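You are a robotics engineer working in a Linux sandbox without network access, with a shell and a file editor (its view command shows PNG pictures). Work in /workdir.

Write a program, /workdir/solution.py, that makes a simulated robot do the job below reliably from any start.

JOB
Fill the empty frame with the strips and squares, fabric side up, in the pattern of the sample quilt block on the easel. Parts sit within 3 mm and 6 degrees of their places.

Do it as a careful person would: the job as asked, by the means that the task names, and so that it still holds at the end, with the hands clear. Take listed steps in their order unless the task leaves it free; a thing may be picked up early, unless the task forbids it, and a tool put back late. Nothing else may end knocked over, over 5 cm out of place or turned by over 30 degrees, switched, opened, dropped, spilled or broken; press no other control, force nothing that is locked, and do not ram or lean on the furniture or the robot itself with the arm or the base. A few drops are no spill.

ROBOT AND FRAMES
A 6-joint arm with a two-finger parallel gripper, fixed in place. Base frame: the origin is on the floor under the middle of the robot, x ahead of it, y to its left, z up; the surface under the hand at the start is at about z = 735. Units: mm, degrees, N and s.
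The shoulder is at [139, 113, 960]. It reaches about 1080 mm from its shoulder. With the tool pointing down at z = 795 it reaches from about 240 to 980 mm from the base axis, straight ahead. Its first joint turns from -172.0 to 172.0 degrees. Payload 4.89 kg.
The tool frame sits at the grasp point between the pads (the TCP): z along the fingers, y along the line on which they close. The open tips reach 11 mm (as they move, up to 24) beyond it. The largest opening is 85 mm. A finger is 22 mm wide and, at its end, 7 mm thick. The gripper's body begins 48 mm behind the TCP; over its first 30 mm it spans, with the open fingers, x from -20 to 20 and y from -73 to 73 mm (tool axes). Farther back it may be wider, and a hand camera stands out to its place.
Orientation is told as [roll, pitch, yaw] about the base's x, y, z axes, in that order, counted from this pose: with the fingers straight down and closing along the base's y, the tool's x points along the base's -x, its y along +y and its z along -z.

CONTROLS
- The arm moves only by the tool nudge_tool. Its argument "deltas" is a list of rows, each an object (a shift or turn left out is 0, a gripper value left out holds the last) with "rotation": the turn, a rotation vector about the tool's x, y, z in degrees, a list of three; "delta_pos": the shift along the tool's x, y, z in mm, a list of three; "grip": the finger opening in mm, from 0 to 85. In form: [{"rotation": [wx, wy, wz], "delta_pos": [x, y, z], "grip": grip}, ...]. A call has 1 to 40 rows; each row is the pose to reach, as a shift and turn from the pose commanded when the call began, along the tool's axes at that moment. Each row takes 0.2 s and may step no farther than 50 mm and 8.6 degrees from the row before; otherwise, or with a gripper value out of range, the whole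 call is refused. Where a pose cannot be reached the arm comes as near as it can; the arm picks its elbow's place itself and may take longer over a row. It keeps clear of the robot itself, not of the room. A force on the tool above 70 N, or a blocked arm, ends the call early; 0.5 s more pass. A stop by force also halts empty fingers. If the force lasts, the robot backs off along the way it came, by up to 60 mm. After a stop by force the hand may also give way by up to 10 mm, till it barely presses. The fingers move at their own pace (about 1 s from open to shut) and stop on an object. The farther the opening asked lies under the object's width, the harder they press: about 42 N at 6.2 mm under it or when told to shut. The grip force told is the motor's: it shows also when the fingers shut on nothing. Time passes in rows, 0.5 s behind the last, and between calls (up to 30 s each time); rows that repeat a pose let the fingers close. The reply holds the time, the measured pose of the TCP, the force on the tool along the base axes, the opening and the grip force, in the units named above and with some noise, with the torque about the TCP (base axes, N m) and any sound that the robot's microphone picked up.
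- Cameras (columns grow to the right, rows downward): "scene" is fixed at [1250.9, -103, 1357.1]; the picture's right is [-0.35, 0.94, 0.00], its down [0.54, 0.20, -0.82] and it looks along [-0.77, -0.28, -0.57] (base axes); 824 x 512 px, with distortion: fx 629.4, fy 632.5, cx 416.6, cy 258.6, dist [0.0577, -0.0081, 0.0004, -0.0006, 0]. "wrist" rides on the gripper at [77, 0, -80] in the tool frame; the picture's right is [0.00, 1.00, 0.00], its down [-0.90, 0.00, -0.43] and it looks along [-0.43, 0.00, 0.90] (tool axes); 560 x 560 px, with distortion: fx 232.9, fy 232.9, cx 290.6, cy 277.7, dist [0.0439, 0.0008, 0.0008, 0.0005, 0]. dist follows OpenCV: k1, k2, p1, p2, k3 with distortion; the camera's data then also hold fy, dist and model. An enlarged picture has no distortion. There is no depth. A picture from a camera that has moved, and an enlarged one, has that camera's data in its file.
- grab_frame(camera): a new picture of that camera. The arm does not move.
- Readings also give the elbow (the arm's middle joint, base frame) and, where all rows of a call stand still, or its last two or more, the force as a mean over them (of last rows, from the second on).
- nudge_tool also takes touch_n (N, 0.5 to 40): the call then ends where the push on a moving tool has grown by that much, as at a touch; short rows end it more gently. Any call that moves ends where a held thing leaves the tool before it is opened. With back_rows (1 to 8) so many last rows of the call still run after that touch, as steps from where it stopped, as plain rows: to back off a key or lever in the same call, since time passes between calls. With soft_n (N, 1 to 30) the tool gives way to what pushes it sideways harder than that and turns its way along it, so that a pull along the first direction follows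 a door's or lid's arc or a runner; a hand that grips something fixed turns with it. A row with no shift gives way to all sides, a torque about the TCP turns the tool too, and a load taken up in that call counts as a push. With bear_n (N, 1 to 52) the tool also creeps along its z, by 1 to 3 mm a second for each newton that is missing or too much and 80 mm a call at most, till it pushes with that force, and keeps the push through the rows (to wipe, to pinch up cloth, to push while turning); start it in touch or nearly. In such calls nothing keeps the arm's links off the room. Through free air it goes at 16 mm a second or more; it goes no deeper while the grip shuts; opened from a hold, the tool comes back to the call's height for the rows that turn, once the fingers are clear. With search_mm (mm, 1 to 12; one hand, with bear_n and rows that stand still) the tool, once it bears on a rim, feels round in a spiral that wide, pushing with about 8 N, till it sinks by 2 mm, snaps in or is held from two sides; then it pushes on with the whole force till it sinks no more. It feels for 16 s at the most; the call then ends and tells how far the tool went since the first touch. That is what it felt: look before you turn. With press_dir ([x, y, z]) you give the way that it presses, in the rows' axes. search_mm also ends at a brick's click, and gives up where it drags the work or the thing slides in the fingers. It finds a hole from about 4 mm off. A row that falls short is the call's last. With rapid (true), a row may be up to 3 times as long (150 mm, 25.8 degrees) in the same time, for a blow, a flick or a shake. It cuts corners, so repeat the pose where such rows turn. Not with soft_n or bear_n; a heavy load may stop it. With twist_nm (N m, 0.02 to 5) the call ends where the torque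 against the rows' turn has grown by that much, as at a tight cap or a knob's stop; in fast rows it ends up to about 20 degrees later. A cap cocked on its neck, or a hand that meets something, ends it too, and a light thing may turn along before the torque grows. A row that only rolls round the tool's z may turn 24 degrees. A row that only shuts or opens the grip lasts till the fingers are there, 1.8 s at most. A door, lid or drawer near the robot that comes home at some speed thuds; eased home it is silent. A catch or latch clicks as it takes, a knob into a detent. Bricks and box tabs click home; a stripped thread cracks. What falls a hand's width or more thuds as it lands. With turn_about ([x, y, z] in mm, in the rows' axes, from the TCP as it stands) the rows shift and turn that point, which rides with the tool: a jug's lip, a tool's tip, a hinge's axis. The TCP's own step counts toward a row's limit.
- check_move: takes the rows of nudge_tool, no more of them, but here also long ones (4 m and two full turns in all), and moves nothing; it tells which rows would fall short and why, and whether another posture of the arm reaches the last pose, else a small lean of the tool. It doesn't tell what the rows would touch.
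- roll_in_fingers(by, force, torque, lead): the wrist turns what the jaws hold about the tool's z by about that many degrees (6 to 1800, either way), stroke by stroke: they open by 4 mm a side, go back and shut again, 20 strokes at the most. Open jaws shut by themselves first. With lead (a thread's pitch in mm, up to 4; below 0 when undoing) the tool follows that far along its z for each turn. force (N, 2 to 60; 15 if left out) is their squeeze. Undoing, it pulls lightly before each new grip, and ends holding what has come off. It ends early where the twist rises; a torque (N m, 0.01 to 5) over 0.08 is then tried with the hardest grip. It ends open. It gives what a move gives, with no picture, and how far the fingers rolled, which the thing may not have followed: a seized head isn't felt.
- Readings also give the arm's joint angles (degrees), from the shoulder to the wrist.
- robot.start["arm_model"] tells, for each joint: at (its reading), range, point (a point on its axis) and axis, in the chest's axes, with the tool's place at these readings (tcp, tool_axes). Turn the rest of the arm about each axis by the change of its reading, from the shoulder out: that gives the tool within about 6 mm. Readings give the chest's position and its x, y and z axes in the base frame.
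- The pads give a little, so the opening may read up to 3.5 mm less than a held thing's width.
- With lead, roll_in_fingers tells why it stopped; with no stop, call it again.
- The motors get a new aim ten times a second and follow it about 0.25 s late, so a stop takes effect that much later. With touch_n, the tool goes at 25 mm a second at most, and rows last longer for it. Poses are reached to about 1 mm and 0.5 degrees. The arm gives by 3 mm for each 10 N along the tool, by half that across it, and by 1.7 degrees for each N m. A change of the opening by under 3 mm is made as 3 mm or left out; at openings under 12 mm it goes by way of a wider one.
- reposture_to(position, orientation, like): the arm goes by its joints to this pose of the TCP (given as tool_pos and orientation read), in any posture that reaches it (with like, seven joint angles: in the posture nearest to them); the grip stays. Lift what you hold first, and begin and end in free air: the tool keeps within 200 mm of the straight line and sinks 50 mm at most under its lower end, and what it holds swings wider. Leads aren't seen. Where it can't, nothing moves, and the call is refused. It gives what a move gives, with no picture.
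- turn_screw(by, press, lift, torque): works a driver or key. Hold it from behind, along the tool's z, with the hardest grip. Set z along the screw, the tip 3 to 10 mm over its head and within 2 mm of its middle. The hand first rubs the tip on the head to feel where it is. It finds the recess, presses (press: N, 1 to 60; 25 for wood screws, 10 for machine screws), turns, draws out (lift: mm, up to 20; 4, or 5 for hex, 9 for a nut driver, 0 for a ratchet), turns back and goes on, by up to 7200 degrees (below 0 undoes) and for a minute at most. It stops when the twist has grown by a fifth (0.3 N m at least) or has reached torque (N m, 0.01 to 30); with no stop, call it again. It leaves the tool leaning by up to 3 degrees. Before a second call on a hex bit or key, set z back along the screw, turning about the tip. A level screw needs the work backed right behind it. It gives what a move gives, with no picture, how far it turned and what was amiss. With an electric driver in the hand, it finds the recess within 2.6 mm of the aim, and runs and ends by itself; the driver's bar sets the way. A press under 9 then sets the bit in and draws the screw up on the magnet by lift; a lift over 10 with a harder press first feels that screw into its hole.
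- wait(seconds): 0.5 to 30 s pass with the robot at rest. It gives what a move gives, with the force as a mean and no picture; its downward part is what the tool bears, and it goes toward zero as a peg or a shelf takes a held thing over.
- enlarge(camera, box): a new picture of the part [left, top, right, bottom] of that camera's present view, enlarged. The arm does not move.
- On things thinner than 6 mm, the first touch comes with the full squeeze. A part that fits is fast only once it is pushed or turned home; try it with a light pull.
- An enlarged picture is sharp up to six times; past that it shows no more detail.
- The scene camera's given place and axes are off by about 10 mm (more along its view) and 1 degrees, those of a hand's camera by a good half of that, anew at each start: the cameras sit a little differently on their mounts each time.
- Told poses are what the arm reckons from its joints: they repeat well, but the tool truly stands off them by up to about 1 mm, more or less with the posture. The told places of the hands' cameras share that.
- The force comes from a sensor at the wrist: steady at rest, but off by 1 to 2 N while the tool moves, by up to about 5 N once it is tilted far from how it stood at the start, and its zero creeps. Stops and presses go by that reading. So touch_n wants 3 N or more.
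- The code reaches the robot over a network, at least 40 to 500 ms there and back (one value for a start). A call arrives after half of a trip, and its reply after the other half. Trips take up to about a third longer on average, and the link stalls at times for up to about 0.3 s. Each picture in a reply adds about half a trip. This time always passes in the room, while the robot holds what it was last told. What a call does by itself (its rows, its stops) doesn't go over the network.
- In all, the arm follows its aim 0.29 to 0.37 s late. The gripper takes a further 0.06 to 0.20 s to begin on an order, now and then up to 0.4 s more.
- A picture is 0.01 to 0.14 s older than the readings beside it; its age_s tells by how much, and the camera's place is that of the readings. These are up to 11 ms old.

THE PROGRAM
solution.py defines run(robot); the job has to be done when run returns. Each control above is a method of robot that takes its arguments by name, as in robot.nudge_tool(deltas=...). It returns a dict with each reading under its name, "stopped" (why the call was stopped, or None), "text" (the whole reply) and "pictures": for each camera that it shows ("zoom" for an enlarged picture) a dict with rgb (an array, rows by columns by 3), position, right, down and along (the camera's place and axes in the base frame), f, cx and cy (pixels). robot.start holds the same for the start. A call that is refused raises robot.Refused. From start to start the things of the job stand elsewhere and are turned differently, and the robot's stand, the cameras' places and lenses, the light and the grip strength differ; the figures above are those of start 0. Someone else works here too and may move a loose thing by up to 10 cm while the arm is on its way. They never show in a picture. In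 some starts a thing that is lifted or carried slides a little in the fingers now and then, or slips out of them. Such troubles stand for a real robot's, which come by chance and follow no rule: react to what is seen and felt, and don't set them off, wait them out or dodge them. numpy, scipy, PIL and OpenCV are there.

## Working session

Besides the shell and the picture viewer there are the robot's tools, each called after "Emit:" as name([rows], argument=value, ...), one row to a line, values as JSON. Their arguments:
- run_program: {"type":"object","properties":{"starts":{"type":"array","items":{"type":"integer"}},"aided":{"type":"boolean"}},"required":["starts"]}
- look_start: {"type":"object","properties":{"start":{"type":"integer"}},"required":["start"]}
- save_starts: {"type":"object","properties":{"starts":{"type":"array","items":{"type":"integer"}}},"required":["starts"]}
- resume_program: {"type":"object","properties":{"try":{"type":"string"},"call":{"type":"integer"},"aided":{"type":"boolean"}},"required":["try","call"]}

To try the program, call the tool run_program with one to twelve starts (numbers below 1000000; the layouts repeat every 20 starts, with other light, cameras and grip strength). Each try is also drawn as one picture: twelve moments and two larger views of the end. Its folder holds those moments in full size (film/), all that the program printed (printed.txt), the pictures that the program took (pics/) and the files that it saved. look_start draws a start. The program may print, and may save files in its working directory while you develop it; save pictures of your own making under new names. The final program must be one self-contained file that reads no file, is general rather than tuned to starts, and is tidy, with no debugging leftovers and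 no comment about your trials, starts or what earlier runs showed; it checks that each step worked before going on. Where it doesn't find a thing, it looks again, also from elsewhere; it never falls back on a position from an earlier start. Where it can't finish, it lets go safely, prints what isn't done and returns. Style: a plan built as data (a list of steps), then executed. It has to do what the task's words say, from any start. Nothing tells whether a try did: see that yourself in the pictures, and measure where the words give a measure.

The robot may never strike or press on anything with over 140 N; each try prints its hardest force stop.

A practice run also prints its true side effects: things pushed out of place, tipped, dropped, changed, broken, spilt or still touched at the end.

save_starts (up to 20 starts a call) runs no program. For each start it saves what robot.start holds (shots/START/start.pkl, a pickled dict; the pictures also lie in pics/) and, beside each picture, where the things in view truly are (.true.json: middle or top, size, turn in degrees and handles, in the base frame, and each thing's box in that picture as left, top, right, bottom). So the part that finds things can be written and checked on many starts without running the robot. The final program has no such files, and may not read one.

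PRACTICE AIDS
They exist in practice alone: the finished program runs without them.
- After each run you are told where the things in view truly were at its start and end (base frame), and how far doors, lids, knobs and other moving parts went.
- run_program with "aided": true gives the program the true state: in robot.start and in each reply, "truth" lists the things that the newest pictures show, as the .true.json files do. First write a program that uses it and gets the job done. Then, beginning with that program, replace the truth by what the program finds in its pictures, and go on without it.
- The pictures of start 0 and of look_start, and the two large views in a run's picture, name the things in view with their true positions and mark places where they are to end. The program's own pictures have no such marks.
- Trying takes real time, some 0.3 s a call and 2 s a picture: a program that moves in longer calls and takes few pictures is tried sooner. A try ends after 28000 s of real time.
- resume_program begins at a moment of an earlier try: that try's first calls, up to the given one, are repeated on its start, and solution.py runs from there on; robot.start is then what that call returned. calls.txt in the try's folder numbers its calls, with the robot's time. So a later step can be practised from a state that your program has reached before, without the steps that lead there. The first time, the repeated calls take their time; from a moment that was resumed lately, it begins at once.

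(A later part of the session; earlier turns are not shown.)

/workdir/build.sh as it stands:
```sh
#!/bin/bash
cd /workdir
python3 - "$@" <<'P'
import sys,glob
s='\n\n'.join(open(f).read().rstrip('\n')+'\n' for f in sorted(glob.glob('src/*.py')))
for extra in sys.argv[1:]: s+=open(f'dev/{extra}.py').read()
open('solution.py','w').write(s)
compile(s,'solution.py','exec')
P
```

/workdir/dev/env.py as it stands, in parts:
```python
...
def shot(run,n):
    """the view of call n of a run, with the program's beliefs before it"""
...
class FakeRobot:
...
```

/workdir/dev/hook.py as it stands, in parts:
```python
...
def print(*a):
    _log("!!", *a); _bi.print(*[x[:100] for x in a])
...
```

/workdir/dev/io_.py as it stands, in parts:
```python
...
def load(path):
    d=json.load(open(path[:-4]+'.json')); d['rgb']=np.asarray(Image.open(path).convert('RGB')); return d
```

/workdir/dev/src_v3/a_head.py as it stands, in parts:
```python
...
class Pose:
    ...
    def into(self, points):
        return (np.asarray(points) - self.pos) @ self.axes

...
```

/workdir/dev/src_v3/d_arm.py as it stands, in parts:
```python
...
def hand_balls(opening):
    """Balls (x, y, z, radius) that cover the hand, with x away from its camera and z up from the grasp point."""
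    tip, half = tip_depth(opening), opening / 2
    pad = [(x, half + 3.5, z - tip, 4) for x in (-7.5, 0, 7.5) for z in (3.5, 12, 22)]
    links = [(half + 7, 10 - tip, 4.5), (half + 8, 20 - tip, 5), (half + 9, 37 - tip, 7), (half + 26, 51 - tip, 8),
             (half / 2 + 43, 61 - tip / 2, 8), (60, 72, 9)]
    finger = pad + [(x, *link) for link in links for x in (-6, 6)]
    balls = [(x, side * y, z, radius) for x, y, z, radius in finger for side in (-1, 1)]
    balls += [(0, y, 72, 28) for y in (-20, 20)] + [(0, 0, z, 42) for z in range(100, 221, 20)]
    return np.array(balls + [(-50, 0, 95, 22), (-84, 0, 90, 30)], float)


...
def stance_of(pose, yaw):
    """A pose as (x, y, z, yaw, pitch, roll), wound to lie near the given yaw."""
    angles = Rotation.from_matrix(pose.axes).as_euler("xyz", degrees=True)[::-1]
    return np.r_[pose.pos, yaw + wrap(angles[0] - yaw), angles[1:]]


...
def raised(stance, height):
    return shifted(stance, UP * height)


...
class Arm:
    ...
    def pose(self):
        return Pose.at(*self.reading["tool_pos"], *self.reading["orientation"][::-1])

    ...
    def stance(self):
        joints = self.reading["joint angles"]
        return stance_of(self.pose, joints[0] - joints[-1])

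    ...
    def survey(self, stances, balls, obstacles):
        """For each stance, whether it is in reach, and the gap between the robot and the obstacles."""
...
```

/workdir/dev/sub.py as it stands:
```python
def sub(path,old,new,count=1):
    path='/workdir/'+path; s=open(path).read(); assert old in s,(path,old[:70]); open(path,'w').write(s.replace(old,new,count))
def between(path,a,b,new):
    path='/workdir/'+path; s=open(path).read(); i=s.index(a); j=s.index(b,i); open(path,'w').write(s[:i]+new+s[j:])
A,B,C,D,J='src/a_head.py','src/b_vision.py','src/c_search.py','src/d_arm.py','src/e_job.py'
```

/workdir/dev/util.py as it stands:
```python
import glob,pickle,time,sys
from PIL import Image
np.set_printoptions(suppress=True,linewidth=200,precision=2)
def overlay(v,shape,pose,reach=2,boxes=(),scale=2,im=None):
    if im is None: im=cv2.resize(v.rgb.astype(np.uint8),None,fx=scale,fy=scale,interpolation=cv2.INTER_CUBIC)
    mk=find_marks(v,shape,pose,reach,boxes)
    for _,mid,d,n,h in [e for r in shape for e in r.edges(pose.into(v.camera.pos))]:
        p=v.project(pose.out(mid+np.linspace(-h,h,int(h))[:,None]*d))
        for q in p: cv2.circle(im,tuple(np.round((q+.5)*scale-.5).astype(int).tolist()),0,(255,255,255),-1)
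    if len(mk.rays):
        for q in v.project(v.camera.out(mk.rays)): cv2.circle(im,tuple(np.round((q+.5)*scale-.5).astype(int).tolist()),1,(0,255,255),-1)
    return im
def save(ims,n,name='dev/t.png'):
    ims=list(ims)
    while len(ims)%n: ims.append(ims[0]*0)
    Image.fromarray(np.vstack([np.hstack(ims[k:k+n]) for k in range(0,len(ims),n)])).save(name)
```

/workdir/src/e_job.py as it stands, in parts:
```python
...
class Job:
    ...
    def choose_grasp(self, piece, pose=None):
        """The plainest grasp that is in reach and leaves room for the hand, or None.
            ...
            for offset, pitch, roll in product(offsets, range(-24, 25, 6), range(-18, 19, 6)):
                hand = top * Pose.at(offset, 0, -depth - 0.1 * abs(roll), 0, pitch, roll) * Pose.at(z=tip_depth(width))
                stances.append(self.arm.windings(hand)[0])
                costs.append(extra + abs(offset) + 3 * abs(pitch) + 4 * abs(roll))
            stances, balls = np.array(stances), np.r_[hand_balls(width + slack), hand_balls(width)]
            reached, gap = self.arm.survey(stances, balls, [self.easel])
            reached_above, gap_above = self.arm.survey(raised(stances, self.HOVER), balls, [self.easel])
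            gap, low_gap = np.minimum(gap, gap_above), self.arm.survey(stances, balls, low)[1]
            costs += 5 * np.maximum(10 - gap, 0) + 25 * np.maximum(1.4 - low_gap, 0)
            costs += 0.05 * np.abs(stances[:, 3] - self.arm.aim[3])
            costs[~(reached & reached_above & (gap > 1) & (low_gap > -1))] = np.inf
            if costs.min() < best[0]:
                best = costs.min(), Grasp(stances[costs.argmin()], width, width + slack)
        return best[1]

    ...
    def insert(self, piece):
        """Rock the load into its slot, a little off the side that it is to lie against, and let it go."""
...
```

View /workdir/dev/t.png

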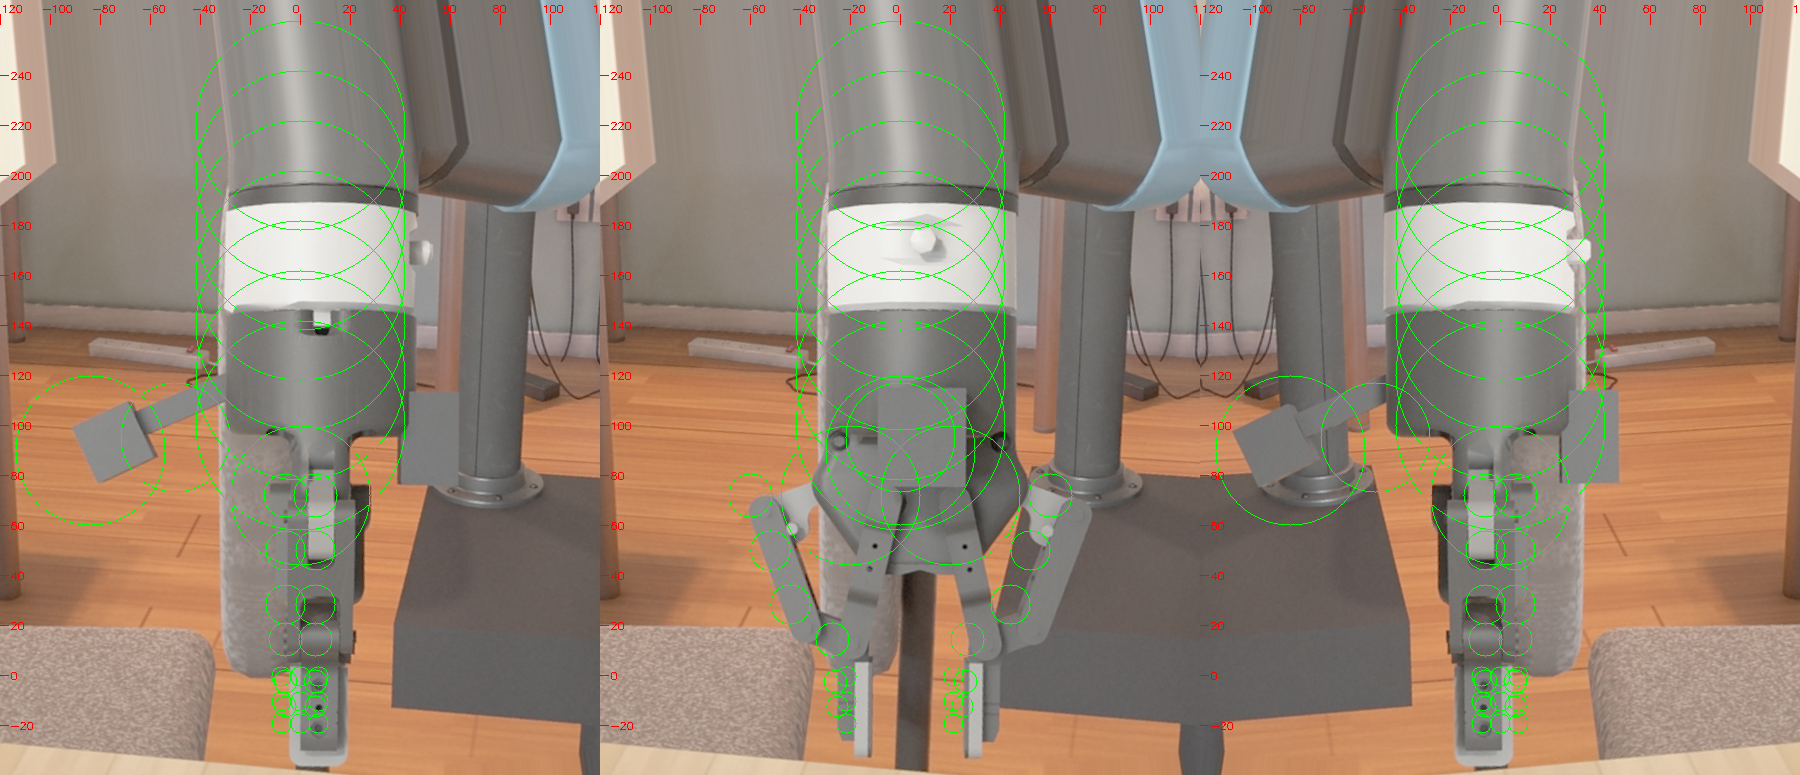

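```bash
cd /workdir && python3 - <<'P'
import sys; sys.path.insert(0,'dev')
from sub import *
sub(D,'''    return np.array(balls + [(-50, 0, 95, 22), (-84, 0, 90, 30)], float)
''','''    balls += [(45, y, z, 16) for y in (-8, 8) for z in (96, 112)] + [(38, 0, 178, 10)]
    return np.array(balls + [(-50, 0, 110, 18), (-84, 0, 98, 26)], float)
''')
P
cat > dev/t21.py <<'P'
exec(open('dev/env.py').read())
for run in sorted(glob.glob('runs/01[4-7]_*')):
    M=pickle.load(open(f'{run}/meta.pkl','rb')); k=[m['n'] for m in M if m['easel'] is not None][0]
    _,m=shot(run,k); st=int(run.split('start')[-1])%20
    j=Job(FakeRobot(pickle.load(open(f'shots/{st}/start.pkl','rb'))))
    j.table,j.frame,j.easel,j.pieces=m['table'],m['frame'],m['easel'],m['pieces']; j.arm.aim=stance_of(m['hand'],0)
    for p in j.pieces:
        if not p.pose: continue
        g=j.choose_grasp(p)
        if g is None: print(st,p,'NONE'); continue
        gap=j.arm.survey(np.array([g.stance,raised(g.stance,28),raised(g.stance,55)]),hand_balls(g.opening),[j.easel])[1].min()
        if gap<20 or abs(g.stance[4:]).max()>1: print(st,p,'gap',gap.round(1),g.stance[3:].round(),g.width,np.round(p.pose.into(g.stance[:3])))
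        p.pose=None
P
python3 dev/t21.py
```

```text
6 the purple strip of 5 cells gap 11.5 [35.  0.  0.] 24.0 [24.  0. 34.]
0 the white square gap 23.1 [-28. -12.   0.] 24.0 [ 0.  5. 34.]
3 the white square gap 73.1 [-39.  -6.   0.] 24.0 [-0.  3. 34.]
5 the yellow strip of 2 cells gap 14.2 [-164.    0.    0.] 24.0 [ 0.  0. 34.]
0 the white square gap 24.2 [-28. -12.   0.] 24.0 [-0.  5. 34.]
15 the white square gap 11.4 [-110.  -18.    0.] 24.0 [ 7. -0. 33.]
16 the green strip of 4 cells gap 15.9 [-172.    0.    0.] 24.0 [ 0.  0. 34.]
16 the orange strip of 4 cells gap 22.0 [-215.   18.    0.] 24.0 [19.  0. 33.]
4 the yellow strip of 2 cells gap 19.3 [-160.    0.    0.] 24.0 [ 0.  0. 34.]
8 the pink strip of 3 cells gap 17.1 [-220.    0.    0.] 24.0 [ 0.  0. 34.]
9 the purple strip of 5 cells gap 13.8 [-120.    0.    0.] 24.0 [ 0.  0. 34.]
11 the white square gap 10.0 [-44.   0.   0.] 24.0 [ 0.  0. 34.]
13 the teal strip of 2 cells gap 12.3 [-38.   0.   0.] 24.0 [-12.   0.  34.]
13 the red square gap 11.6 [ 43. -12.   0.] 24.0 [-5.  0. 34.]
13 the white square gap 17.8 [12.  0.  0.] 24.0 [ 0.  0. 34.]
17 the purple strip of 5 cells gap 15.3 [-163.    0.    0.] 24.0 [ 0.  0. 34.]
17 the yellow strip of 2 cells gap 2.0 [-85.   0.  18.] 24.0 [12.  7. 31.]
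```

```bash
cd /workdir && python3 - <<'P'
import sys; sys.path.insert(0,'dev')
from sub import *
sub(J,'''costs += 5 * np.maximum(10 - gap, 0) + 25''','''costs += 12 * np.maximum(12 - gap, 0) + 25''')
sub(J,'''(reached & reached_above & (gap > 1) & (low_gap > -1))''','''(reached & reached_above & (gap > 4) & (low_gap > -1))''')
P
python3 dev/t21.py; awk '/DROP 84/{f=1} f' runs/021_start55/log.txt | cut -c1-200 | grep -v '^  fit' | head -75
```

```text
6 the purple strip of 5 cells gap 12.5 [35.  6.  0.] 24.0 [15. -0. 34.]
0 the white square gap 23.1 [-28. -12.   0.] 24.0 [ 0.  5. 34.]
3 the white square gap 73.1 [-39.  -6.   0.] 24.0 [-0.  3. 34.]
5 the yellow strip of 2 cells gap 14.2 [-164.    0.    0.] 24.0 [ 0.  0. 34.]
0 the white square gap 24.2 [-28. -12.   0.] 24.0 [-0.  5. 34.]
15 the white square gap 11.4 [-110.  -18.    0.] 24.0 [ 7. -0. 33.]
16 the green strip of 4 cells gap 15.9 [-172.    0.    0.] 24.0 [ 0.  0. 34.]
16 the orange strip of 4 cells gap 22.0 [-215.   18.    0.] 24.0 [19.  0. 33.]
4 the yellow strip of 2 cells gap 19.3 [-160.    0.    0.] 24.0 [ 0.  0. 34.]
8 the pink strip of 3 cells gap 17.1 [-220.    0.    0.] 24.0 [ 0.  0. 34.]
9 the purple strip of 5 cells gap 13.8 [-120.    0.    0.] 24.0 [ 0.  0. 34.]
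13 the teal strip of 2 cells gap 12.3 [-38.   0.   0.] 24.0 [-12.   0.  34.]
13 the red square gap 11.6 [ 43. -12.   0.] 24.0 [-5.  0. 34.]
13 the white square gap 17.8 [12.  0.  0.] 24.0 [ 0.  0. 34.]
17 the purple strip of 5 cells gap 15.3 [-163.    0.    0.] 24.0 [ 0.  0. 34.]
17 the yellow strip of 2 cells gap 13.2 [  5. -18.   0.] 48.0 [ 0.  7. 30.]
!! lay the yellow strip of 5 cells: DROP 84 mm short
> recover
   #88 t224 n3  [333.0, -629.7, 809.6] [-0.2, -0.1, -31.8] F [-0.77, -1.11, -0.26] M [0.18, -0.12, 0.01] op 24.0 0.1  
   #89 t226 n4  [332.4, -630.1, 838.6] [-0.2, -0.1, -31.8] F [-0.2, -1.5, -0.6] M [0.25, -0.05, 0.01] op 24.0 0.0  
> lay the yellow strip of 5 cells
> look_round
   #90 t229 n11  [333.1, -628.9, 1049.7] [-0.1, 0.0, 41.9] F [-0.4, -1.3, -0.8] M [0.2, -0.07, -0.02] op 84.8 0.0  
   #92 t234 n16  [333.0, -629.1, 1049.8] [-0.2, -0.2, -78.0] F [-0.2, -1.0, -0.4] M [0.15, -0.04, 0.02] op 84.8 0.1  
   #94 t238 n16  [333.5, -629.6, 1050.0] [0.1, 0.0, 162.2] F [-0.5, -1.0, -0.6] M [0.16, -0.09, 0.02] op 84.8 0.1  
   #96 t244 n7  [283.9, -639.3, 824.1] [0.0, 0.0, 130.7] F [0.2, -1.4, 0.2] M [0.22, 0.01, 0.05] op 36.0 0.0  
> study the yellow strip of 5 cells
   #98 t250 n5  [339.0, -665.3, 845.2] [0.0, -0.2, 160.2] F [-0.2, -1.2, 0.0] M [0.18, -0.05, 0.02] op 85.2 0.1  
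   #100 t254 n13  [307.9, -601.8, 845.1] [0.0, -0.4, -109.6] F [-0.1, -1.5, -0.3] M [0.24, -0.06, 0.02] op 85.2 0.0  
   #102 t258 n13  [244.2, -632.2, 844.9] [0.1, 0.0, -19.8] F [0.5, -1.0, 0.0] M [0.19, 0.06, 0.03] op 85.2 0.0  
   #104 t262 n13  [274.7, -695.3, 845.6] [0.2, -0.1, 70.4] F [-0.4, -0.7, -0.7] M [0.12, -0.07, 0.02] op 85.2 0.1  
< study True [array([ 297.89, -642.75,  747.3 ,  129.91,    0.  ,  -90.  ])] cpu 9.1
> take the yellow strip of 5 cells
   #106 t276 n17  [291.3, -648.8, 830.7] [-0.1, 0.1, -50.1] F [-0.1, -1.8, -0.1] M [0.28, -0.06, 0.02] op 30.4 0.1  
   #107 t278 n4  [291.1, -648.6, 789.4] [-0.1, 0.1, -50.1] F [-0.2, -0.7, 0.4] M [0.14, -0.04, 0.05] op 30.4 0.1  
   #108 t280 n8 T [291.0, -648.7, 775.0] [-0.1, 0.1, -50.1] F [-0.2, -1.2, 0.3] M [0.2, -0.04, 0.03] op 30.4 0.1  
   #109 t282 n3  [291.0, -648.6, 775.1] [-0.1, 0.1, -50.1] F [-0.1, -1.28, 0.42] M [0.2, -0.05, 0.03] op 18.0 13.4  
   #110 t284 n5  [291.0, -648.7, 815.6] [-0.1, 0.0, -50.1] F [0.6, -1.4, -0.4] M [0.23, 0.08, 0.02] op 10.4 0.1 stopped in row 5: the held thing left the tool; the commande 
!! lay the yellow strip of 5 cells: the arm was stopped: stopped in row 5: the held thing left the tool; the commanded pose is now the measured one
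> recover
   #111 t286 n3  [291.0, -648.7, 815.7] [-0.1, 0.1, -50.1] F [0.6, -1.55, -0.46] M [0.24, 0.09, 0.02] op 17.7 0.0  
   #112 t288 n3  [290.8, -648.3, 839.2] [-0.1, 0.1, -50.1] F [-0.1, -1.8, -1.0] M [0.28, -0.03, -0.01] op 17.7 0.1  
> lay the yellow strip of 5 cells
> look_round
   #113 t291 n13  [291.4, -648.2, 1050.1] [-0.1, 0.1, 38.2] F [-0.4, -1.6, -1.1] M [0.28, -0.09, 0.0] op 84.8 0.0  
   #115 t296 n16  [291.2, -648.2, 1050.2] [-0.2, -0.1, -81.7] F [-0.4, -1.5, -0.8] M [0.25, -0.07, 0.02] op 84.8 0.0  
   #117 t301 n16  [291.6, -648.6, 1050.2] [0.0, -0.3, 158.3] F [-0.4, -1.4, -0.3] M [0.21, -0.08, 0.02] op 84.8 0.1  
   #119 t305 n7  [282.6, -639.6, 823.7] [0.0, 0.1, 130.5] F [0.0, -2.0, 0.1] M [0.31, -0.02, 0.04] op 36.4 0.0  
> study the yellow strip of 5 cells
   #121 t311 n5  [337.8, -665.0, 844.8] [0.1, -0.1, 160.4] F [-0.4, -1.4, 0.0] M [0.22, -0.07, 0.02] op 85.2 0.0  
   #123 t316 n13  [307.4, -601.5, 845.4] [0.1, -0.3, -109.8] F [0.0, -1.7, -0.2] M [0.28, -0.02, 0.02] op 85.2 0.0  
   #125 t320 n13  [243.1, -631.1, 845.2] [0.0, -0.1, -19.8] F [0.0, -1.7, -0.6] M [0.29, -0.03, 0.02] op 85.2 0.2  
   #127 t324 n13  [274.1, -695.3, 845.1] [0.1, -0.1, 70.4] F [-0.6, -1.2, -1.0] M [0.19, -0.1, 0.02] op 85.2 0.2  
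< study True [array([ 296.55, -642.69,  747.3 ,  129.78,    0.  ,  -90.  ])] cpu 8.4
> take the yellow strip of 5 cells
   #129 t337 n17  [290.0, -648.3, 830.2] [0.0, 0.0, -50.2] F [0.1, -2.0, -0.4] M [0.31, -0.02, 0.04] op 30.8 0.1  
   #130 t339 n4  [289.7, -648.5, 789.6] [0.0, 0.0, -50.1] F [-0.1, -2.0, 0.0] M [0.29, -0.02, 0.04] op 30.8 0.0  
   #131 t342 n8 T [289.7, -648.2, 775.1] [0.0, 0.0, -50.1] F [-0.6, -1.7, 0.1] M [0.29, -0.11, 0.03] op 30.8 0.0  
   #132 t344 n3  [289.7, -648.1, 775.2] [0.0, 0.0, -50.1] F [-0.37, -1.9, 0.26] M [0.32, -0.09, 0.02] op 10.9 0.1  
!! lay the yellow strip of 5 cells: the yellow strip of 5 cells was not gripped
> recover
   #133 t346 n3  [289.7, -648.1, 775.2] [0.0, 0.0, -50.1] F [-0.37, -1.89, 0.26] M [0.34, -0.08, 0.03] op 17.7 0.0  
   #134 t348 n7  [289.4, -648.3, 839.4] [0.0, 0.0, -50.1] F [0.3, -1.3, -1.1] M [0.2, 0.01, 0.02] op 17.7 0.0  
> lay the yellow strip of 5 cells
> look_round
   #135 t352 n13  [296.7, -641.9, 1050.6] [0.1, 0.0, 38.8] F [0.1, -2.2, -0.4] M [0.35, -0.02, 0.03] op 85.2 0.1  
   #137 t356 n16  [297.4, -642.4, 1050.6] [-0.1, 0.0, -81.1] F [0.4, -1.8, 0.0] M [0.27, 0.02, 0.02] op 85.2 0.0  
   #139 t361 n16  [297.3, -642.5, 1050.7] [0.1, 0.0, 158.8] F [0.2, -1.9, -0.4] M [0.29, 0.01, 0.02] op 85.2 0.0  
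> study the yellow strip of 5 cells
   #141 t370 n7  [300.6, -703.5, 845.2] [-0.1, -0.1, 159.3] F [0.2, -2.3, 0.3] M [0.34, 0.01, 0.04] op 85.2 0.0  
   #143 t374 n13  [271.0, -638.7, 845.5] [0.0, -0.3, -110.6] F [0.6, -2.2, -0.3] M [0.35, 0.05, 0.01] op 85.2 0.1  
   #145 t378 n13  [206.3, -668.2, 845.7] [0.0, 0.0, -20.2] F [0.5, -1.0, -0.5] M [0.17, 0.05, 0.0] op 85.2 0.0  
   #147 t382 n13  [236.1, -732.3, 845.2] [0.2, 0.1, 69.4] F [-0.1, -1.1, 0.0] M [0.18, -0.01, 0.01] op 85.2 0.1  
< study True [array([ 261.25, -678.66,  747.64,  130.01,    0.  ,  -90.14])] cpu 8.9
> take the yellow strip of 5 cells
   #149 t396 n16  [254.2, -684.1, 830.9] [-0.1, -0.1, -49.8] F [0.6, -1.9, -0.2] M [0.27, 0.04, 0.0] op 30.4 0.0  
   #150 t397 n4  [254.2, -684.2, 790.0] [-0.1, 0.0, -49.8] F [0.4, -1.5, 0.0] M [0.24, 0.04, 0.03] op 30.4 0.1  
   #151 t400 n8 T [253.8, -684.3, 775.7] [-0.1, 0.0, -49.8] F [0.6, -1.8, -0.2] M [0.28, 0.08, 0.03] op 30.4 0.0  
   #152 t402 n3  [253.8, -684.4, 775.8] [-0.1, -0.1, -49.8] F [0.59, -1.66, -0.35] M [0.2, 0.06, 0.04] op 18.0 19.6  
   #153 t404 n5  [254.5, -683.9, 815.6] [-0.1, -0.1, -49.8] F [0.0, -1.6, -1.6] M [0.23, -0.02, 0.0] op 18.0 20.0  
< take in hand [  0.34   9.   -28.18 180.    -0.1  -90.  ] w 18.000000000000007 cpu 0.0
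> set_aside
   #154 t408 n11  [322.3, -729.6, 819.1] [-48.0, -0.2, -79.9] F [1.2, 1.5, -1.0] M [-0.15, 0.16, 0.17] op 18.0 19.4  
   #155 t410 n4  [322.2, -730.2, 789.2] [-47.9, -0.2, -79.9] F [0.2, 1.4, 0.0] M [-0.11, -0.07, 0.19] op 18.0 19.3  
   #156 t415 n28 T [322.6, -729.8, 768.6] [-48.1, -0.1, -79.8] F [0.6, 1.4, 1.7] M [-0.14, -0.02, 0.24] op 18.0 20.0 stopped in row 21: the force on the tool changed by as much  
   #157 t416 n3  [322.6, -729.8, 768.6] [-48.1, -0.1, -79.9] F [0.58, 1.6, 0.53] M [-0.14, 0.02, 0.23] op 21.9 0.1  
   #158 t419 n7  [340.8, -726.0, 784.9] [-48.1, -0.1, -79.9] F [0.8, 1.6, -0.5] M [-0.16, 0.08, 0.19] op 21.9 0.0  
   #159 t421 n5  [340.9, -726.1, 824.4] [-48.1, -0.2, -79.9] F [0.9, 0.9, -0.6] M [-0.08, 0.1, 0.11] op 21.9 0.0  
> look_round
   #160 t426 n22  [307.9, -732.4, 1050.4] [0.0, -0.1, 38.7] F [0.9, -1.3, -1.2] M [0.21, 0.09, 0.0] op 85.2 0.0  
   #162 t431 n16  [308.1, -732.6, 1050.1] [0.1, 0.0, -81.4] F [0.2, -1.5, -0.5] M [0.27, 0.01, 0.03] op 85.2 0.1  
```

```bash
cd /workdir && cat > dev/t16.py <<'P'
"""things that moved while they were not being handled"""
import pickle,sys,glob,numpy as np
for run in sorted(sum((glob.glob(f'runs/{a}*') for a in sys.argv[1:]),[])):
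    try: M=pickle.load(open(run+'/meta.pkl','rb'))
    except Exception: continue
    out={}
    for a,b in zip(M,M[1:]):
        for name,t in b['truth'].items():
            s=a['truth'].get(name)
            if not s or 'centre' not in t: continue
            d=np.linalg.norm(np.subtract(t['centre'],s['centre'])); kit='strip' in name or 'square' in name
            if kit and (abs(t['centre'][2]-744)>1 or abs(s['centre'][2]-744)>1): continue
            if d>(3 if name=='empty frame' else 1.5): out.setdefault(name,[]).append((b['n'],int(d)))
    print(run[5:],out)
P
python3 dev/t16.py 014 015 016 017; ./build.sh hook
```

```text
014_start21 {'pink short strip': [(189, 154)], 'yellow short strip': [(271, 95)]}
014_start26 {'purple long strip': [(90, 64)]}
015_start20 {'white square': [(313, 189)]}
015_start23 {'blue short strip': [(48, 2)], 'white square': [(359, 100)]}
015_start25 {'pink long strip': [(38, 88)]}
015_start40 {'pink short strip': [(156, 18)], 'white square': [(392, 188)]}
015_start55 {'orange strip': [(137, 17), (143, 77), (145, 19)], 'white square': [(317, 149)]}
015_start56 {'orange strip': [(141, 139)]}
016_start42 {'empty frame': [(20, 66)]}
016_start44 {'yellow short strip': [(235, 19)]}
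016_start47 {}
016_start48 {}
016_start49 {}
016_start50 {}
016_start51 {'pink short strip': [(168, 191)]}
017_start52 {}
017_start53 {'orange strip': [(139, 90)], 'red square': [(291, 191)]}
017_start54 {'pink long strip': [(38, 71)]}
017_start57 {'quilt block sample': [(232, 8), (238, 13)], 'yellow short strip': [(238, 64)]}
017_start58 {'empty frame': [(20, 30)]}
017_start59 {'pink long strip': [(31, 80)]}
```

Emit:
run_program(starts=[57,53,55,56,26,37], aided=true)

```text
start 57: the program ran to its end; ended at 772 s after 344 calls; force stops 0; side effects: none; picture: runs/023_start57/film.png
truly, at the start (base frame, mm): empty frame middle [397.0, -468.0, 744.0], turned 169.0 degrees; red square middle [264.0, -553.0, 744.0], turned -28.0 degrees; white square middle [479.0, -310.0, 744.0], turned 125.0 degrees; yellow short strip middle [193.0, -776.0, 744.0], turned -86.0 degrees; teal short strip middle [542.0, -490.0, 744.0], turned -79.0 degrees; blue short strip middle [365.0, -309.0, 744.0], turned 148.0 degrees; pink short strip middle [621.0, -463.0, 744.0], turned -120.0 degrees; orange strip middle [611.0, -377.0, 744.0], turned -27.0 degrees; green strip middle [216.0, -328.0, 744.0], turned 179.0 degrees; purple long strip middle [276.0, -629.0, 744.0], turned -163.0 degrees; yellow long strip middle [205.0, -435.0, 744.0], turned 143.0 degrees; pink long strip middle [587.0, -635.0, 744.0], turned 103.0 degrees
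truly, at the end (base frame, mm): empty frame middle [397.0, -468.0, 744.0], turned 169.0 degrees; red square middle [411.0, -458.0, 755.0], turned -11.0 degrees; white square middle [406.0, -482.0, 755.0], turned 169.0 degrees; yellow short strip middle [384.0, -466.0, 755.0], turned -101.0 degrees; teal short strip middle [404.0, -432.0, 755.0], turned -11.0 degrees; blue short strip middle [435.0, -464.0, 755.0], turned -101.0 degrees; pink short strip middle [401.0, -506.0, 755.0], turned 169.0 degrees; orange strip middle [361.0, -461.0, 755.0], turned 79.0 degrees; green strip middle [408.0, -409.0, 755.0], turned 169.0 degrees; purple long strip middle [459.0, -467.0, 755.0], turned -101.0 degrees; yellow long strip middle [398.0, -530.0, 755.0], turned 169.0 degrees; pink long strip middle [337.0, -456.0, 755.0], turned 79.0 degrees; quilt block sample middle [316.0, -764.0, 830.0], turned 176.0 degrees
truly, parts that move: crank embosser folder flap turns from 0 (shut) to 105 (open) degrees: -0 at the start, -0 to -0 on the way, -0 at the end; crank embosser platen slides from 0 (shut) to 250 (open) mm: 0 at the start, 0 to 0 on the way, 0 at the end
lay the purple strip of 5 cells: the arm was stopped: stopped in row 5: the held thing left the tool
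The block is laid.

start 53: the program ran to its end; ended at 625 s after 319 calls; force stops 0; side effects: none; picture: runs/023_start53/film.png
truly, at the start (base frame, mm): empty frame middle [341.0, -443.0, 744.0], turned -91.0 degrees; red square middle [328.0, -777.0, 744.0], turned 134.0 degrees; white square middle [499.0, -621.0, 744.0], turned -170.0 degrees; yellow short strip middle [361.0, -305.0, 744.0], turned 148.0 degrees; teal short strip middle [591.0, -661.0, 744.0], turned -39.0 degrees; blue short strip middle [382.0, -576.0, 744.0], turned -169.0 degrees; pink short strip middle [512.0, -349.0, 744.0], turned -29.0 degrees; orange strip middle [676.0, -446.0, 744.0], turned -129.0 degrees; green strip middle [167.0, -362.0, 744.0], turned -44.0 degrees; purple long strip middle [251.0, -622.0, 744.0], turned -4.0 degrees; yellow long strip middle [172.0, -533.0, 744.0], turned -56.0 degrees; pink long strip middle [519.0, -529.0, 744.0], turned 153.0 degrees
truly, at the end (base frame, mm): empty frame middle [341.0, -444.0, 744.0], turned -91.0 degrees; red square middle [353.0, -432.0, 755.0], turned 89.0 degrees; white square middle [352.0, -457.0, 755.0], turned 179.0 degrees; yellow short strip middle [328.0, -444.0, 755.0], turned 89.0 degrees; teal short strip middle [341.0, -407.0, 755.0], turned -1.0 degrees; blue short strip middle [377.0, -433.0, 755.0], turned -91.0 degrees; pink short strip middle [352.0, -481.0, 755.0], turned -1.0 degrees; orange strip middle [304.0, -444.0, 755.0], turned 89.0 degrees; green strip middle [342.0, -383.0, 755.0], turned -1.0 degrees; purple long strip middle [401.0, -432.0, 755.0], turned -91.0 degrees; yellow long strip middle [352.0, -505.0, 755.0], turned -1.0 degrees; pink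 long strip middle [280.0, -443.0, 755.0], turned 89.0 degrees; quilt block sample middle [460.0, -758.0, 830.0], turned -179.0 degrees
The block is laid.

start 55: the program ran to its end; ended at 775 s after 348 calls; force stops 0; side effects: none; picture: runs/023_start55/film.png
truly, at the start (base frame, mm): empty frame middle [409.0, -566.0, 744.0], turned -95.0 degrees; red square middle [196.0, -801.0, 744.0], turned -142.0 degrees; white square middle [552.0, -818.0, 744.0], turned -19.0 degrees; yellow short strip middle [559.0, -752.0, 744.0], turned -3.0 degrees; teal short strip middle [730.0, -539.0, 744.0], turned -25.0 degrees; blue short strip middle [444.0, -423.0, 744.0], turned -156.0 degrees; pink short strip middle [636.0, -705.0, 744.0], turned 145.0 degrees; orange strip middle [614.0, -480.0, 744.0], turned -88.0 degrees; green strip middle [327.0, -412.0, 744.0], turned -151.0 degrees; purple long strip middle [269.0, -798.0, 744.0], turned -75.0 degrees; yellow long strip middle [228.0, -635.0, 744.0], turned -64.0 degrees; pink long strip middle [594.0, -624.0, 744.0], turned -161.0 degrees; quilt block sample middle [423.0, -875.0, 830.0], turned -170.0 degrees
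truly, at the end (base frame, mm): empty frame middle [409.0, -566.0, 744.0], turned -95.0 degrees; red square middle [423.0, -555.0, 755.0], turned 175.0 degrees; white square middle [420.0, -580.0, 755.0], turned -4.0 degrees; yellow short strip middle [397.0, -565.0, 755.0], turned 84.0 degrees; teal short strip middle [413.0, -530.0, 755.0], turned -5.0 degrees; blue short strip middle [447.0, -558.0, 755.0], turned -95.0 degrees; pink short strip middle [418.0, -604.0, 755.0], turned 175.0 degrees; orange strip middle [373.0, -563.0, 755.0], turned -95.0 degrees; green strip middle [415.0, -506.0, 755.0], turned 175.0 degrees; purple long strip middle [471.0, -559.0, 755.0], turned -95.0 degrees; yellow long strip middle [415.0, -628.0, 755.0], turned -5.0 degrees; pink long strip middle [349.0, -560.0, 755.0], turned -95.0 degrees; quilt block sample middle [423.0, -875.0, 830.0], turned -170.0 degrees
lay the pink strip of 3 cells: the arm was stopped: stopped in row 5: the held thing left the tool; 
The block is laid.

start 56: the program ran to its end; ended at 702 s after 347 calls; force stops 0; side effects: none; picture: runs/023_start56/film.png
truly, at the start (base frame, mm): empty frame middle [404.0, -595.0, 744.0], turned -178.0 degrees; red square middle [345.0, -467.0, 744.0], turned 148.0 degrees; white square middle [475.0, -476.0, 744.0], turned -17.0 degrees; yellow short strip middle [266.0, -502.0, 744.0], turned 159.0 degrees; teal short strip middle [647.0, -474.0, 744.0], turned -101.0 degrees; blue short strip middle [505.0, -415.0, 744.0], turned 165.0 degrees; pink short strip middle [601.0, -640.0, 744.0], turned 19.0 degrees; orange strip middle [590.0, -846.0, 744.0], turned -36.0 degrees; green strip middle [471.0, -730.0,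 744.0], turned -173.0 degrees; purple long strip middle [222.0, -750.0, 744.0], turned -125.0 degrees; yellow long strip middle [227.0, -613.0, 744.0], turned -129.0 degrees; pink long strip middle [733.0, -569.0, 744.0], turned 53.0 degrees
truly, at the end (base frame, mm): empty frame middle [403.0, -595.0, 744.0], turned -178.0 degrees; red square middle [414.0, -582.0, 755.0], turned -178.0 degrees; white square middle [416.0, -607.0, 755.0], turned 2.0 degrees; yellow short strip middle [391.0, -596.0, 755.0], turned -88.0 degrees; teal short strip middle [402.0, -558.0, 755.0], turned -178.0 degrees; blue short strip middle [439.0, -582.0, 755.0], turned -88.0 degrees; pink short strip middle [416.0, -631.0, 755.0], turned 2.0 degrees; orange strip middle [367.0, -597.0, 755.0], turned 92.0 degrees; green strip middle [401.0, -534.0, 755.0], turned -178.0 degrees; purple long strip middle [463.0, -581.0, 755.0], turned -88.0 degrees; yellow long strip middle [418.0, -655.0, 755.0], turned -178.0 degrees; pink long strip middle [343.0, -598.0, 755.0], turned 92.0 degrees; quilt block sample middle [389.0, -869.0, 830.0], turned -157.0 degrees
lay the white square: the fingers met something at the white square
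The block is laid.

start 26: the program ran to its end; ended at 730 s after 324 calls; force stops 0; side effects: none; picture: runs/023_start26/film.png
truly, at the start (base frame, mm): empty frame middle [377.0, 469.0, 744.0], turned -5.0 degrees; red square middle [500.0, 327.0, 744.0], turned -94.0 degrees; white square middle [387.0, 313.0, 744.0], turned -63.0 degrees; yellow short strip middle [523.0, 552.0, 744.0], turned 175.0 degrees; teal short strip middle [185.0, 416.0, 744.0], turned -44.0 degrees; blue short strip middle [269.0, 333.0, 744.0], turned -174.0 degrees; pink short strip middle [284.0, 794.0, 744.0], turned -33.0 degrees; orange strip middle [137.0, 590.0, 744.0], turned -64.0 degrees; green strip middle [537.0, 420.0, 744.0], turned 177.0 degrees; purple long strip middle [515.0, 702.0, 744.0], turned 35.0 degrees; yellow long strip middle [620.0, 482.0, 744.0], turned -91.0 degrees; pink long strip middle [160.0, 499.0, 744.0], turned 9.0 degrees; quilt block sample middle [344.0, 660.0, 830.0], turned 2.0 degrees
truly, at the end (base frame, mm): empty frame middle [377.0, 469.0, 744.0], turned -5.0 degrees; red square middle [500.0, 327.0, 744.0], turned -94.0 degrees; white square middle [387.0, 313.0, 744.0], turned -63.0 degrees; yellow short strip middle [523.0, 552.0, 744.0], turned 175.0 degrees; teal short strip middle [185.0, 416.0, 744.0], turned -44.0 degrees; blue short strip middle [269.0, 333.0, 744.0], turned -174.0 degrees; pink short strip middle [284.0, 794.0, 744.0], turned -33.0 degrees; orange strip middle [414.0, 466.0, 755.0], turned -95.0 degrees; green strip middle [372.0, 408.0, 755.0], turned 175.0 degrees; purple long strip middle [316.0, 461.0, 755.0], turned 85.0 degrees; yellow long strip middle [371.0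, 530.0, 755.0], turned -5.0 degrees; pink long strip middle [437.0, 463.0, 755.0], turned -95.0 degrees; quilt block sample middle [344.0, 660.0, 830.0], turned 2.0 degrees
lay the pink strip of 3 cells: the pink strip of 3 cells is out of the hand's reach
lay the pink strip of 3 cells: the pink strip of 3 cells was not gripped
lay the pink strip of 3 cells: the pink strip of 3 cells is out of the hand's reach
lay the pink strip of 3 cells: the pink strip of 3 cells is out of the hand's reach
lay the pink strip of 3 cells: the pink strip of 3 cells is out of the hand's reach
lay the pink strip of 3 cells: the pink strip of 3 cells was not gripped
lay the pink strip of 3 cells: the pink strip of 3 cells is out of the hand's reach
lay the pink strip of 3 cells: the pink strip of 3 cells is out of the hand's reach
Not done: lay the pink strip of 3 cells; lay the blue strip of 3 cells; lay the teal strip of 2 cell

start 37: the program ran to its end; ended at 861 s after 453 calls; force stops 0; side effects: none; picture: runs/023_start37/film.png
truly, at the start (base frame, mm): empty frame middle [397.0, -468.0, 744.0], turned 169.0 degrees; red square middle [264.0, -553.0, 744.0], turned -28.0 degrees; white square middle [479.0, -310.0, 744.0], turned 125.0 degrees; yellow short strip middle [193.0, -776.0, 744.0], turned -86.0 degrees; teal short strip middle [542.0, -490.0, 744.0], turned -79.0 degrees; blue short strip middle [365.0, -309.0, 744.0], turned 148.0 degrees; pink short strip middle [621.0, -463.0, 744.0], turned -120.0 degrees; orange strip middle [611.0, -377.0, 744.0], turned -27.0 degrees; green strip middle [216.0, -328.0, 744.0], turned 179.0 degrees; purple long strip middle [276.0, -629.0, 744.0], turned -163.0 degrees; yellow long strip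 middle [205.0, -435.0, 744.0], turned 143.0 degrees; pink long strip middle [587.0, -635.0, 744.0], turned 103.0 degrees; quilt block sample middle [316.0, -764.0, 830.0], turned 176.0 degrees
truly, at the end (base frame, mm): empty frame middle [396.0, -468.0, 744.0], turned 169.0 degrees; red square middle [410.0, -458.0, 755.0], turned -11.0 degrees; white square middle [406.0, -481.0, 755.0], turned -101.0 degrees; yellow short strip middle [384.0, -465.0, 755.0], turned -101.0 degrees; teal short strip middle [403.0, -432.0, 755.0], turned -11.0 degrees; blue short strip middle [434.0, -463.0, 755.0], turned -101.0 degrees; pink short strip middle [401.0, -506.0, 755.0], turned 169.0 degrees; orange strip middle [360.0, -461.0, 755.0], turned 79.0 degrees; green strip middle [407.0, -408.0, 755.0], turned 169.0 degrees; purple long strip middle [458.0, -467.0, 755.0], turned -101.0 degrees; yellow long strip middle [397.0, -530.0, 755.0], turned 169.0 degrees; pink long strip middle [337.0, -457.0, 755.0], turned 79.0 degrees; quilt block sample middle [316.0, -764.0, 830.0], turned 176.0 degrees
truly, parts that move: crank embosser folder flap turns from 0 (shut) to 105 (open) degrees: -0 at the start, -0 to -0 on the way, -0 at the end; crank embosser platen slides from 0 (shut) to 250 (open) mm: 0 at the start, 0 to 0 on the way, 0 at the end
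lay the purple strip of 5 cells: the purple strip of 5 cells was not gripped
lay the green strip of 4 cells: the arm was stopped: stopped in row 5: the held thing left the tool;
lay the blue strip of 3 cells: the arm was stopped: stopped in row 9: the held thing left the tool; 
lay the white square: the arm was stopped: stopped in row 5: the held thing left the tool; the comma
solution.py:1738: UserWarning: Gimbal lock detected. Setting third angle to zero since it is not possible to uniquely determine all angles.
  r = f(self, *a); x = show(self, r)
The block is laid.
```

```bash
cd /workdir && grep -n '^< study_sample\|^< map_table' runs/023_start26/log.txt; awk '/> lay the pink strip of 3/{f=1} f' runs/023_start26/log.txt | cut -c1-200 | head -60; echo; awk '/> lay the pink strip of 3/{f=1} f' runs/014_start26/log.txt | cut -c1-200 | head -24
```

```text
28:< study_sample easel [344.76 633.87 734.9    1.92   0.     0.  ] cpu 2.2
30:< map_table missing [] cpu 6.2
> lay the pink strip of 3 cells
   #186 t388 n14  [126.0, 493.1, 823.8] [0.0, 0.1, 9.1] F [-0.6, 0.0, 0.1] M [0.01, -0.08, 0.0] op 36.5 0.1  
  fit#187 pink d [0. 0. 0. 0. 0. 0.] [0 0 0 0] [ 8 32  8 32] 0.0 LOST
> look_round
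   #188 t390 n9  [126.3, 492.9, 1049.5] [-0.1, 0.0, -53.5] F [-0.8, -0.3, -0.3] M [0.04, -0.13, 0.0] op 84.8 0.1  
   #190 t395 n16  [126.1, 492.9, 1049.3] [-0.2, -0.1, 66.7] F [-0.7, -0.3, -0.2] M [0.04, -0.11, -0.01] op 84.8 0.0  
   #192 t399 n16  [126.0, 493.0, 1049.2] [-0.1, 0.0, -173.5] F [-0.5, -0.3, -0.3] M [0.04, -0.09, -0.01] op 84.8 0.0  
> study the pink strip of 3 cells
   #194 t412 n38  [432.6, 482.8, 844.5] [-0.2, -0.1, -102.7] F [-1.0, -0.4, 0.5] M [0.05, -0.15, 0.0] op 84.8 0.1  
   #196 t414 n8  [390.8, 473.8, 844.6] [0.0, -0.2, -52.9] F [-0.1, -0.4, 0.7] M [0.06, -0.02, 0.0] op 84.8 0.0  
   #198 t418 n13  [381.3, 404.0, 844.7] [0.0, 0.1, 37.0] F [-0.9, -0.1, 0.2] M [0.0, -0.13, 0.0] op 84.8 0.0  
   #200 t422 n13  [450.9, 393.9, 844.4] [0.1, -0.1, 127.1] F [-1.1, 0.4, 0.3] M [-0.07, -0.17, 0.0] op 84.8 0.1  
  fit#201 None d [-0.57 -0.3   0.   -0.07  0.    0.  ] [28  0  2 26] [29  0  3 26] 0.85 
< study True [array([434.4 , 428.32, 746.73,  85.41,  -0.01,   3.54])] cpu 7.9
> shove the pink strip of 3 cells
!! lay the pink strip of 3 cells: the pink strip of 3 cells is out of the hand's reach
> recover
   #202 t432 n3  [450.8, 393.9, 844.4] [0.1, -0.1, 127.0] F [-1.33, 0.41, 0.26] M [-0.07, -0.2, 0.0] op 84.8 0.1  
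   #203 t433 n2  [450.8, 393.9, 844.4] [0.1, -0.1, 127.0] F [-1.36, 0.41, 0.26] M [-0.05, -0.22, 0.0] op 84.8 0.1  
> lay the pink strip of 3 cells
> look_round
   #204 t435 n7  [434.2, 428.1, 1050.1] [0.3, 0.1, 155.2] F [-1.1, 0.0, -0.4] M [0.02, -0.16, 0.0] op 84.8 0.1  
   #206 t440 n16  [434.4, 428.1, 1050.0] [-0.1, 0.0, 35.0] F [-0.5, -0.4, 0.4] M [0.05, -0.09, -0.01] op 84.8 0.1  
   #208 t444 n16  [434.3, 428.0, 1050.0] [-0.1, 0.0, -84.9] F [-0.8, -0.5, 0.2] M [0.07, -0.12, 0.0] op 84.8 0.1  
> study the pink strip of 3 cells
   #210 t451 n7  [436.0, 506.5, 844.8] [-0.2, -0.1, -87.5] F [-0.5, -1.0, 0.8] M [0.13, -0.07, -0.01] op 84.8 0.0  
   #212 t454 n13  [388.1, 455.0, 844.6] [0.1, -0.1, 2.6] F [-0.4, -0.5, 0.4] M [0.07, -0.08, -0.01] op 84.8 0.2  
   #214 t458 n13  [440.4, 407.1, 844.8] [0.1, -0.2, 92.5] F [-0.6, 0.3, 0.3] M [-0.05, -0.09, -0.02] op 84.8 0.0  
   #216 t462 n13  [487.9, 459.1, 844.9] [0.4, 0.1, -177.6] F [-1.1, -0.8, 0.0] M [0.12, -0.17, 0.0] op 84.8 0.1  
  fit#217 None d [ 0.69 -0.07  0.    0.07  0.    0.  ] [40  9  4 40] [40  9  4 40] 0.82 unsound
< study True [array([442.26, 429.22, 757.9 ,  85.47,   0.  , -90.  ])] cpu 7.3
> take the pink strip of 3 cells
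   #218 t473 n14  [432.8, 429.6, 844.8] [-0.1, 0.0, 85.2] F [-0.5, -0.2, 0.5] M [0.03, -0.07, 0.0] op 29.5 0.1  
   #219 t475 n4  [433.0, 429.6, 804.0] [0.0, 0.0, 85.2] F [-0.8, -0.3, 0.5] M [0.04, -0.1, 0.01] op 29.5 0.1  
   #220 t477 n8 T [433.2, 429.9, 789.2] [0.0, 0.0, 85.2] F [-1.0, -0.5, 0.6] M [0.07, -0.15, 0.0] op 29.5 0.1  
   #221 t479 n3  [433.2, 429.9, 789.3] [0.0, 0.0, 85.2] F [-0.88, -0.27, 0.6] M [-0.03, -0.08, 0.0] op 10.8 0.2  
!! lay the pink strip of 3 cells: the pink strip of 3 cells was not gripped
> recover
   #222 t481 n3  [433.2, 429.9, 789.3] [0.0, 0.0, 85.2] F [-0.88, -0.23, 0.58] M [0.04, -0.13, 0.0] op 17.5 0.1  
   #223 t482 n6  [433.2, 429.4, 839.3] [0.0, 0.0, 85.2] F [-1.0, 0.1, -0.1] M [-0.01, -0.15, -0.02] op 17.5 0.0  
> lay the pink strip of 3 cells
> look_round
   #224 t485 n10  [441.5, 429.1, 1049.8] [0.0, -0.2, 154.7] F [-0.9, -0.2, -0.2] M [0.02, -0.15, -0.01] op 85.2 0.0  
   #226 t490 n16  [442.2, 429.0, 1049.8] [0.0, 0.0, 34.8] F [-0.8, -0.1, 0.0] M [0.01, -0.12, -0.02] op 85.2 0.0  
   #228 t494 n16  [442.2, 429.0, 1049.8] [-0.1, 0.1, -85.0] F [-0.6, -0.7, 0.1] M [0.1, -0.11, 0.0] op 85.2 0.0  
> study the pink strip of 3 cells
   #230 t500 n7  [436.1, 509.5, 844.8] [0.0, 0.0, -87.4] F [-0.6, -1.0, 0.1] M [0.13, -0.08, 0.01] op 85.2 0.0  
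   #232 t504 n13  [388.4, 456.9, 844.8] [0.1, -0.1, 2.3] F [-0.3, 0.1, 0.1] M [0.0, -0.04, 0.0] op 85.2 0.1  
   #234 t508 n13  [440.7, 409.0, 844.7] [0.1, -0.2, 92.2] F [-0.6, -0.1, 0.1] M [0.0, -0.09, -0.01] op 85.2 0.1  
   #236 t511 n13  [488.3, 461.0, 844.9] [0.2, -0.1, -177.6] F [-1.0, -0.5, 0.2] M [0.06, -0.15, -0.02] op 85.2 0.0  
  fit#237 None d [ 0.03 -0.17  0.   -0.02  0.   -0.  ] [40 13  4 40] [40 13  4 40] 0.82 unsound
< study True [array([440.87, 499.73, 745.9 ,  85.26,   0.  ,   0.  ])] cpu 6.9
> shove the pink strip of 3 cells
!! lay the pink strip of 3 cells: the pink strip of 3 cells is out of the hand's reach
> recover
   #238 t521 n3  [488.3, 460.9, 844.9] [0.2, -0.1, -177.7] F [-0.78, -0.53, 0.16] M [0.06, -0.13, -0.01] op 85.2 0.1  
   #239 t522 n2  [488.3, 460.9, 844.9] [0.2, -0.1, -177.7] F [-0.75, -0.48, 0.14] M [0.07, -0.16, -0.01] op 85.2 0.1  
> lay the pink strip of 3 cells
> look_round
   #240 t524 n7  [440.6, 499.3, 1049.9] [0.0, -0.1, 160.5] F [-0.7, -0.2, -0.2] M [0.03, -0.11, -0.01] op 85.2 0.0  

> lay the pink strip of 3 cells
   #169 t357 n14  [126.9, 493.0, 823.7] [0.0, -0.4, 9.5] F [-0.4, -0.1, 0.2] M [0.02, -0.07, 0.0] op 36.5 0.0  
  fit#170 pink d [0. 0. 0. 0. 0. 0.] [0 0 0 0] [ 8 32  8 32] 0.0 LOST
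> look_round
   #171 t360 n9  [126.6, 492.5, 1049.0] [-0.1, 0.1, -53.2] F [-0.5, -0.4, -0.2] M [0.06, -0.1, 0.0] op 85.2 0.1  
   #173 t364 n16  [126.5, 492.4, 1049.7] [-0.1, 0.1, 66.9] F [-0.4, -0.3, -0.3] M [0.03, -0.06, 0.0] op 85.2 0.1  
   #175 t369 n16  [126.4, 492.5, 1049.7] [0.1, 0.2, -173.2] F [-0.6, -0.3, 0.1] M [0.04, -0.11, 0.01] op 85.2 0.0  
   #177 t378 n36  [282.3, 795.6, 824.4] [0.1, -0.1, -32.1] F [-1.0, 0.1, 0.3] M [-0.01, -0.15, 0.01] op 36.5 0.0  
  fit#178 pink d [-1.65 -0.37  0.   -0.22  0.    0.  ] [ 8 32  8 32] [ 8 32  8 32] 1.0 
  print 0.060
> take the pink strip of 3 cells
   #179 t380 n4  [283.8, 795.3, 782.7] [0.0, -0.2, -32.1] F [-0.5, -0.3, 0.2] M [0.04, -0.09, 0.01] op 36.5 0.0  
   #180 t383 n8 T [284.0, 795.3, 769.0] [0.1, -0.2, -32.1] F [-0.4, -0.4, 0.0] M [0.05, -0.06, 0.0] op 36.5 0.1  
   #181 t385 n3  [284.0, 795.3, 769.1] [0.1, -0.2, -32.6] F [-0.33, -0.24, 0.22] M [0.05, -0.02, 0.0] op 24.0 20.5  
   #182 t387 n5  [283.9, 795.1, 808.8] [0.1, -0.2, -32.6] F [-0.6, -0.2, -0.6] M [0.02, -0.11, -0.02] op 24.0 20.2  
< take in hand [   0.81   -0.    -34.1  -180.     -0.2     0.  ] w 24.0 cpu 0.0
> insert the pink strip of 3 cells
> aim_at_slot the pink strip of 3 cells
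   #183 t395 n38  [368.6, 506.1, 809.0] [0.3, -0.4, -4.2] F [-0.6, -0.5, 0.5] M [0.07, -0.11, 0.0] op 24.0 19.6  
  fit#184 pink d [0.56 0.07 0.   0.09 0.   0.  ] [ 8 10  0 11] [ 8 10  0 11] 1.0 
  fit#184 None d [-0.26 -0.19  0.   -0.43  0.    0.  ] [ 0 23 20 29] [ 0 23 40 29] 0.8 
  fit#184 yellow d [ 0.13  0.25 -0.    0.4   0.    0.  ] [ 2 26  0  1] [ 2 27  0  2] 0.94 LOST
  fit#184 purple d [ 0.39 -0.29  0.    0.14  0.    0.  ] [ 8 23  8 40] [ 8 40  8 40] 0.82 
  fit#184 green d [-0.    0.28  0.    0.45  0.    0.  ] [ 0 27  0 22] [ 0 28  0 32] 0.82 LOST
```

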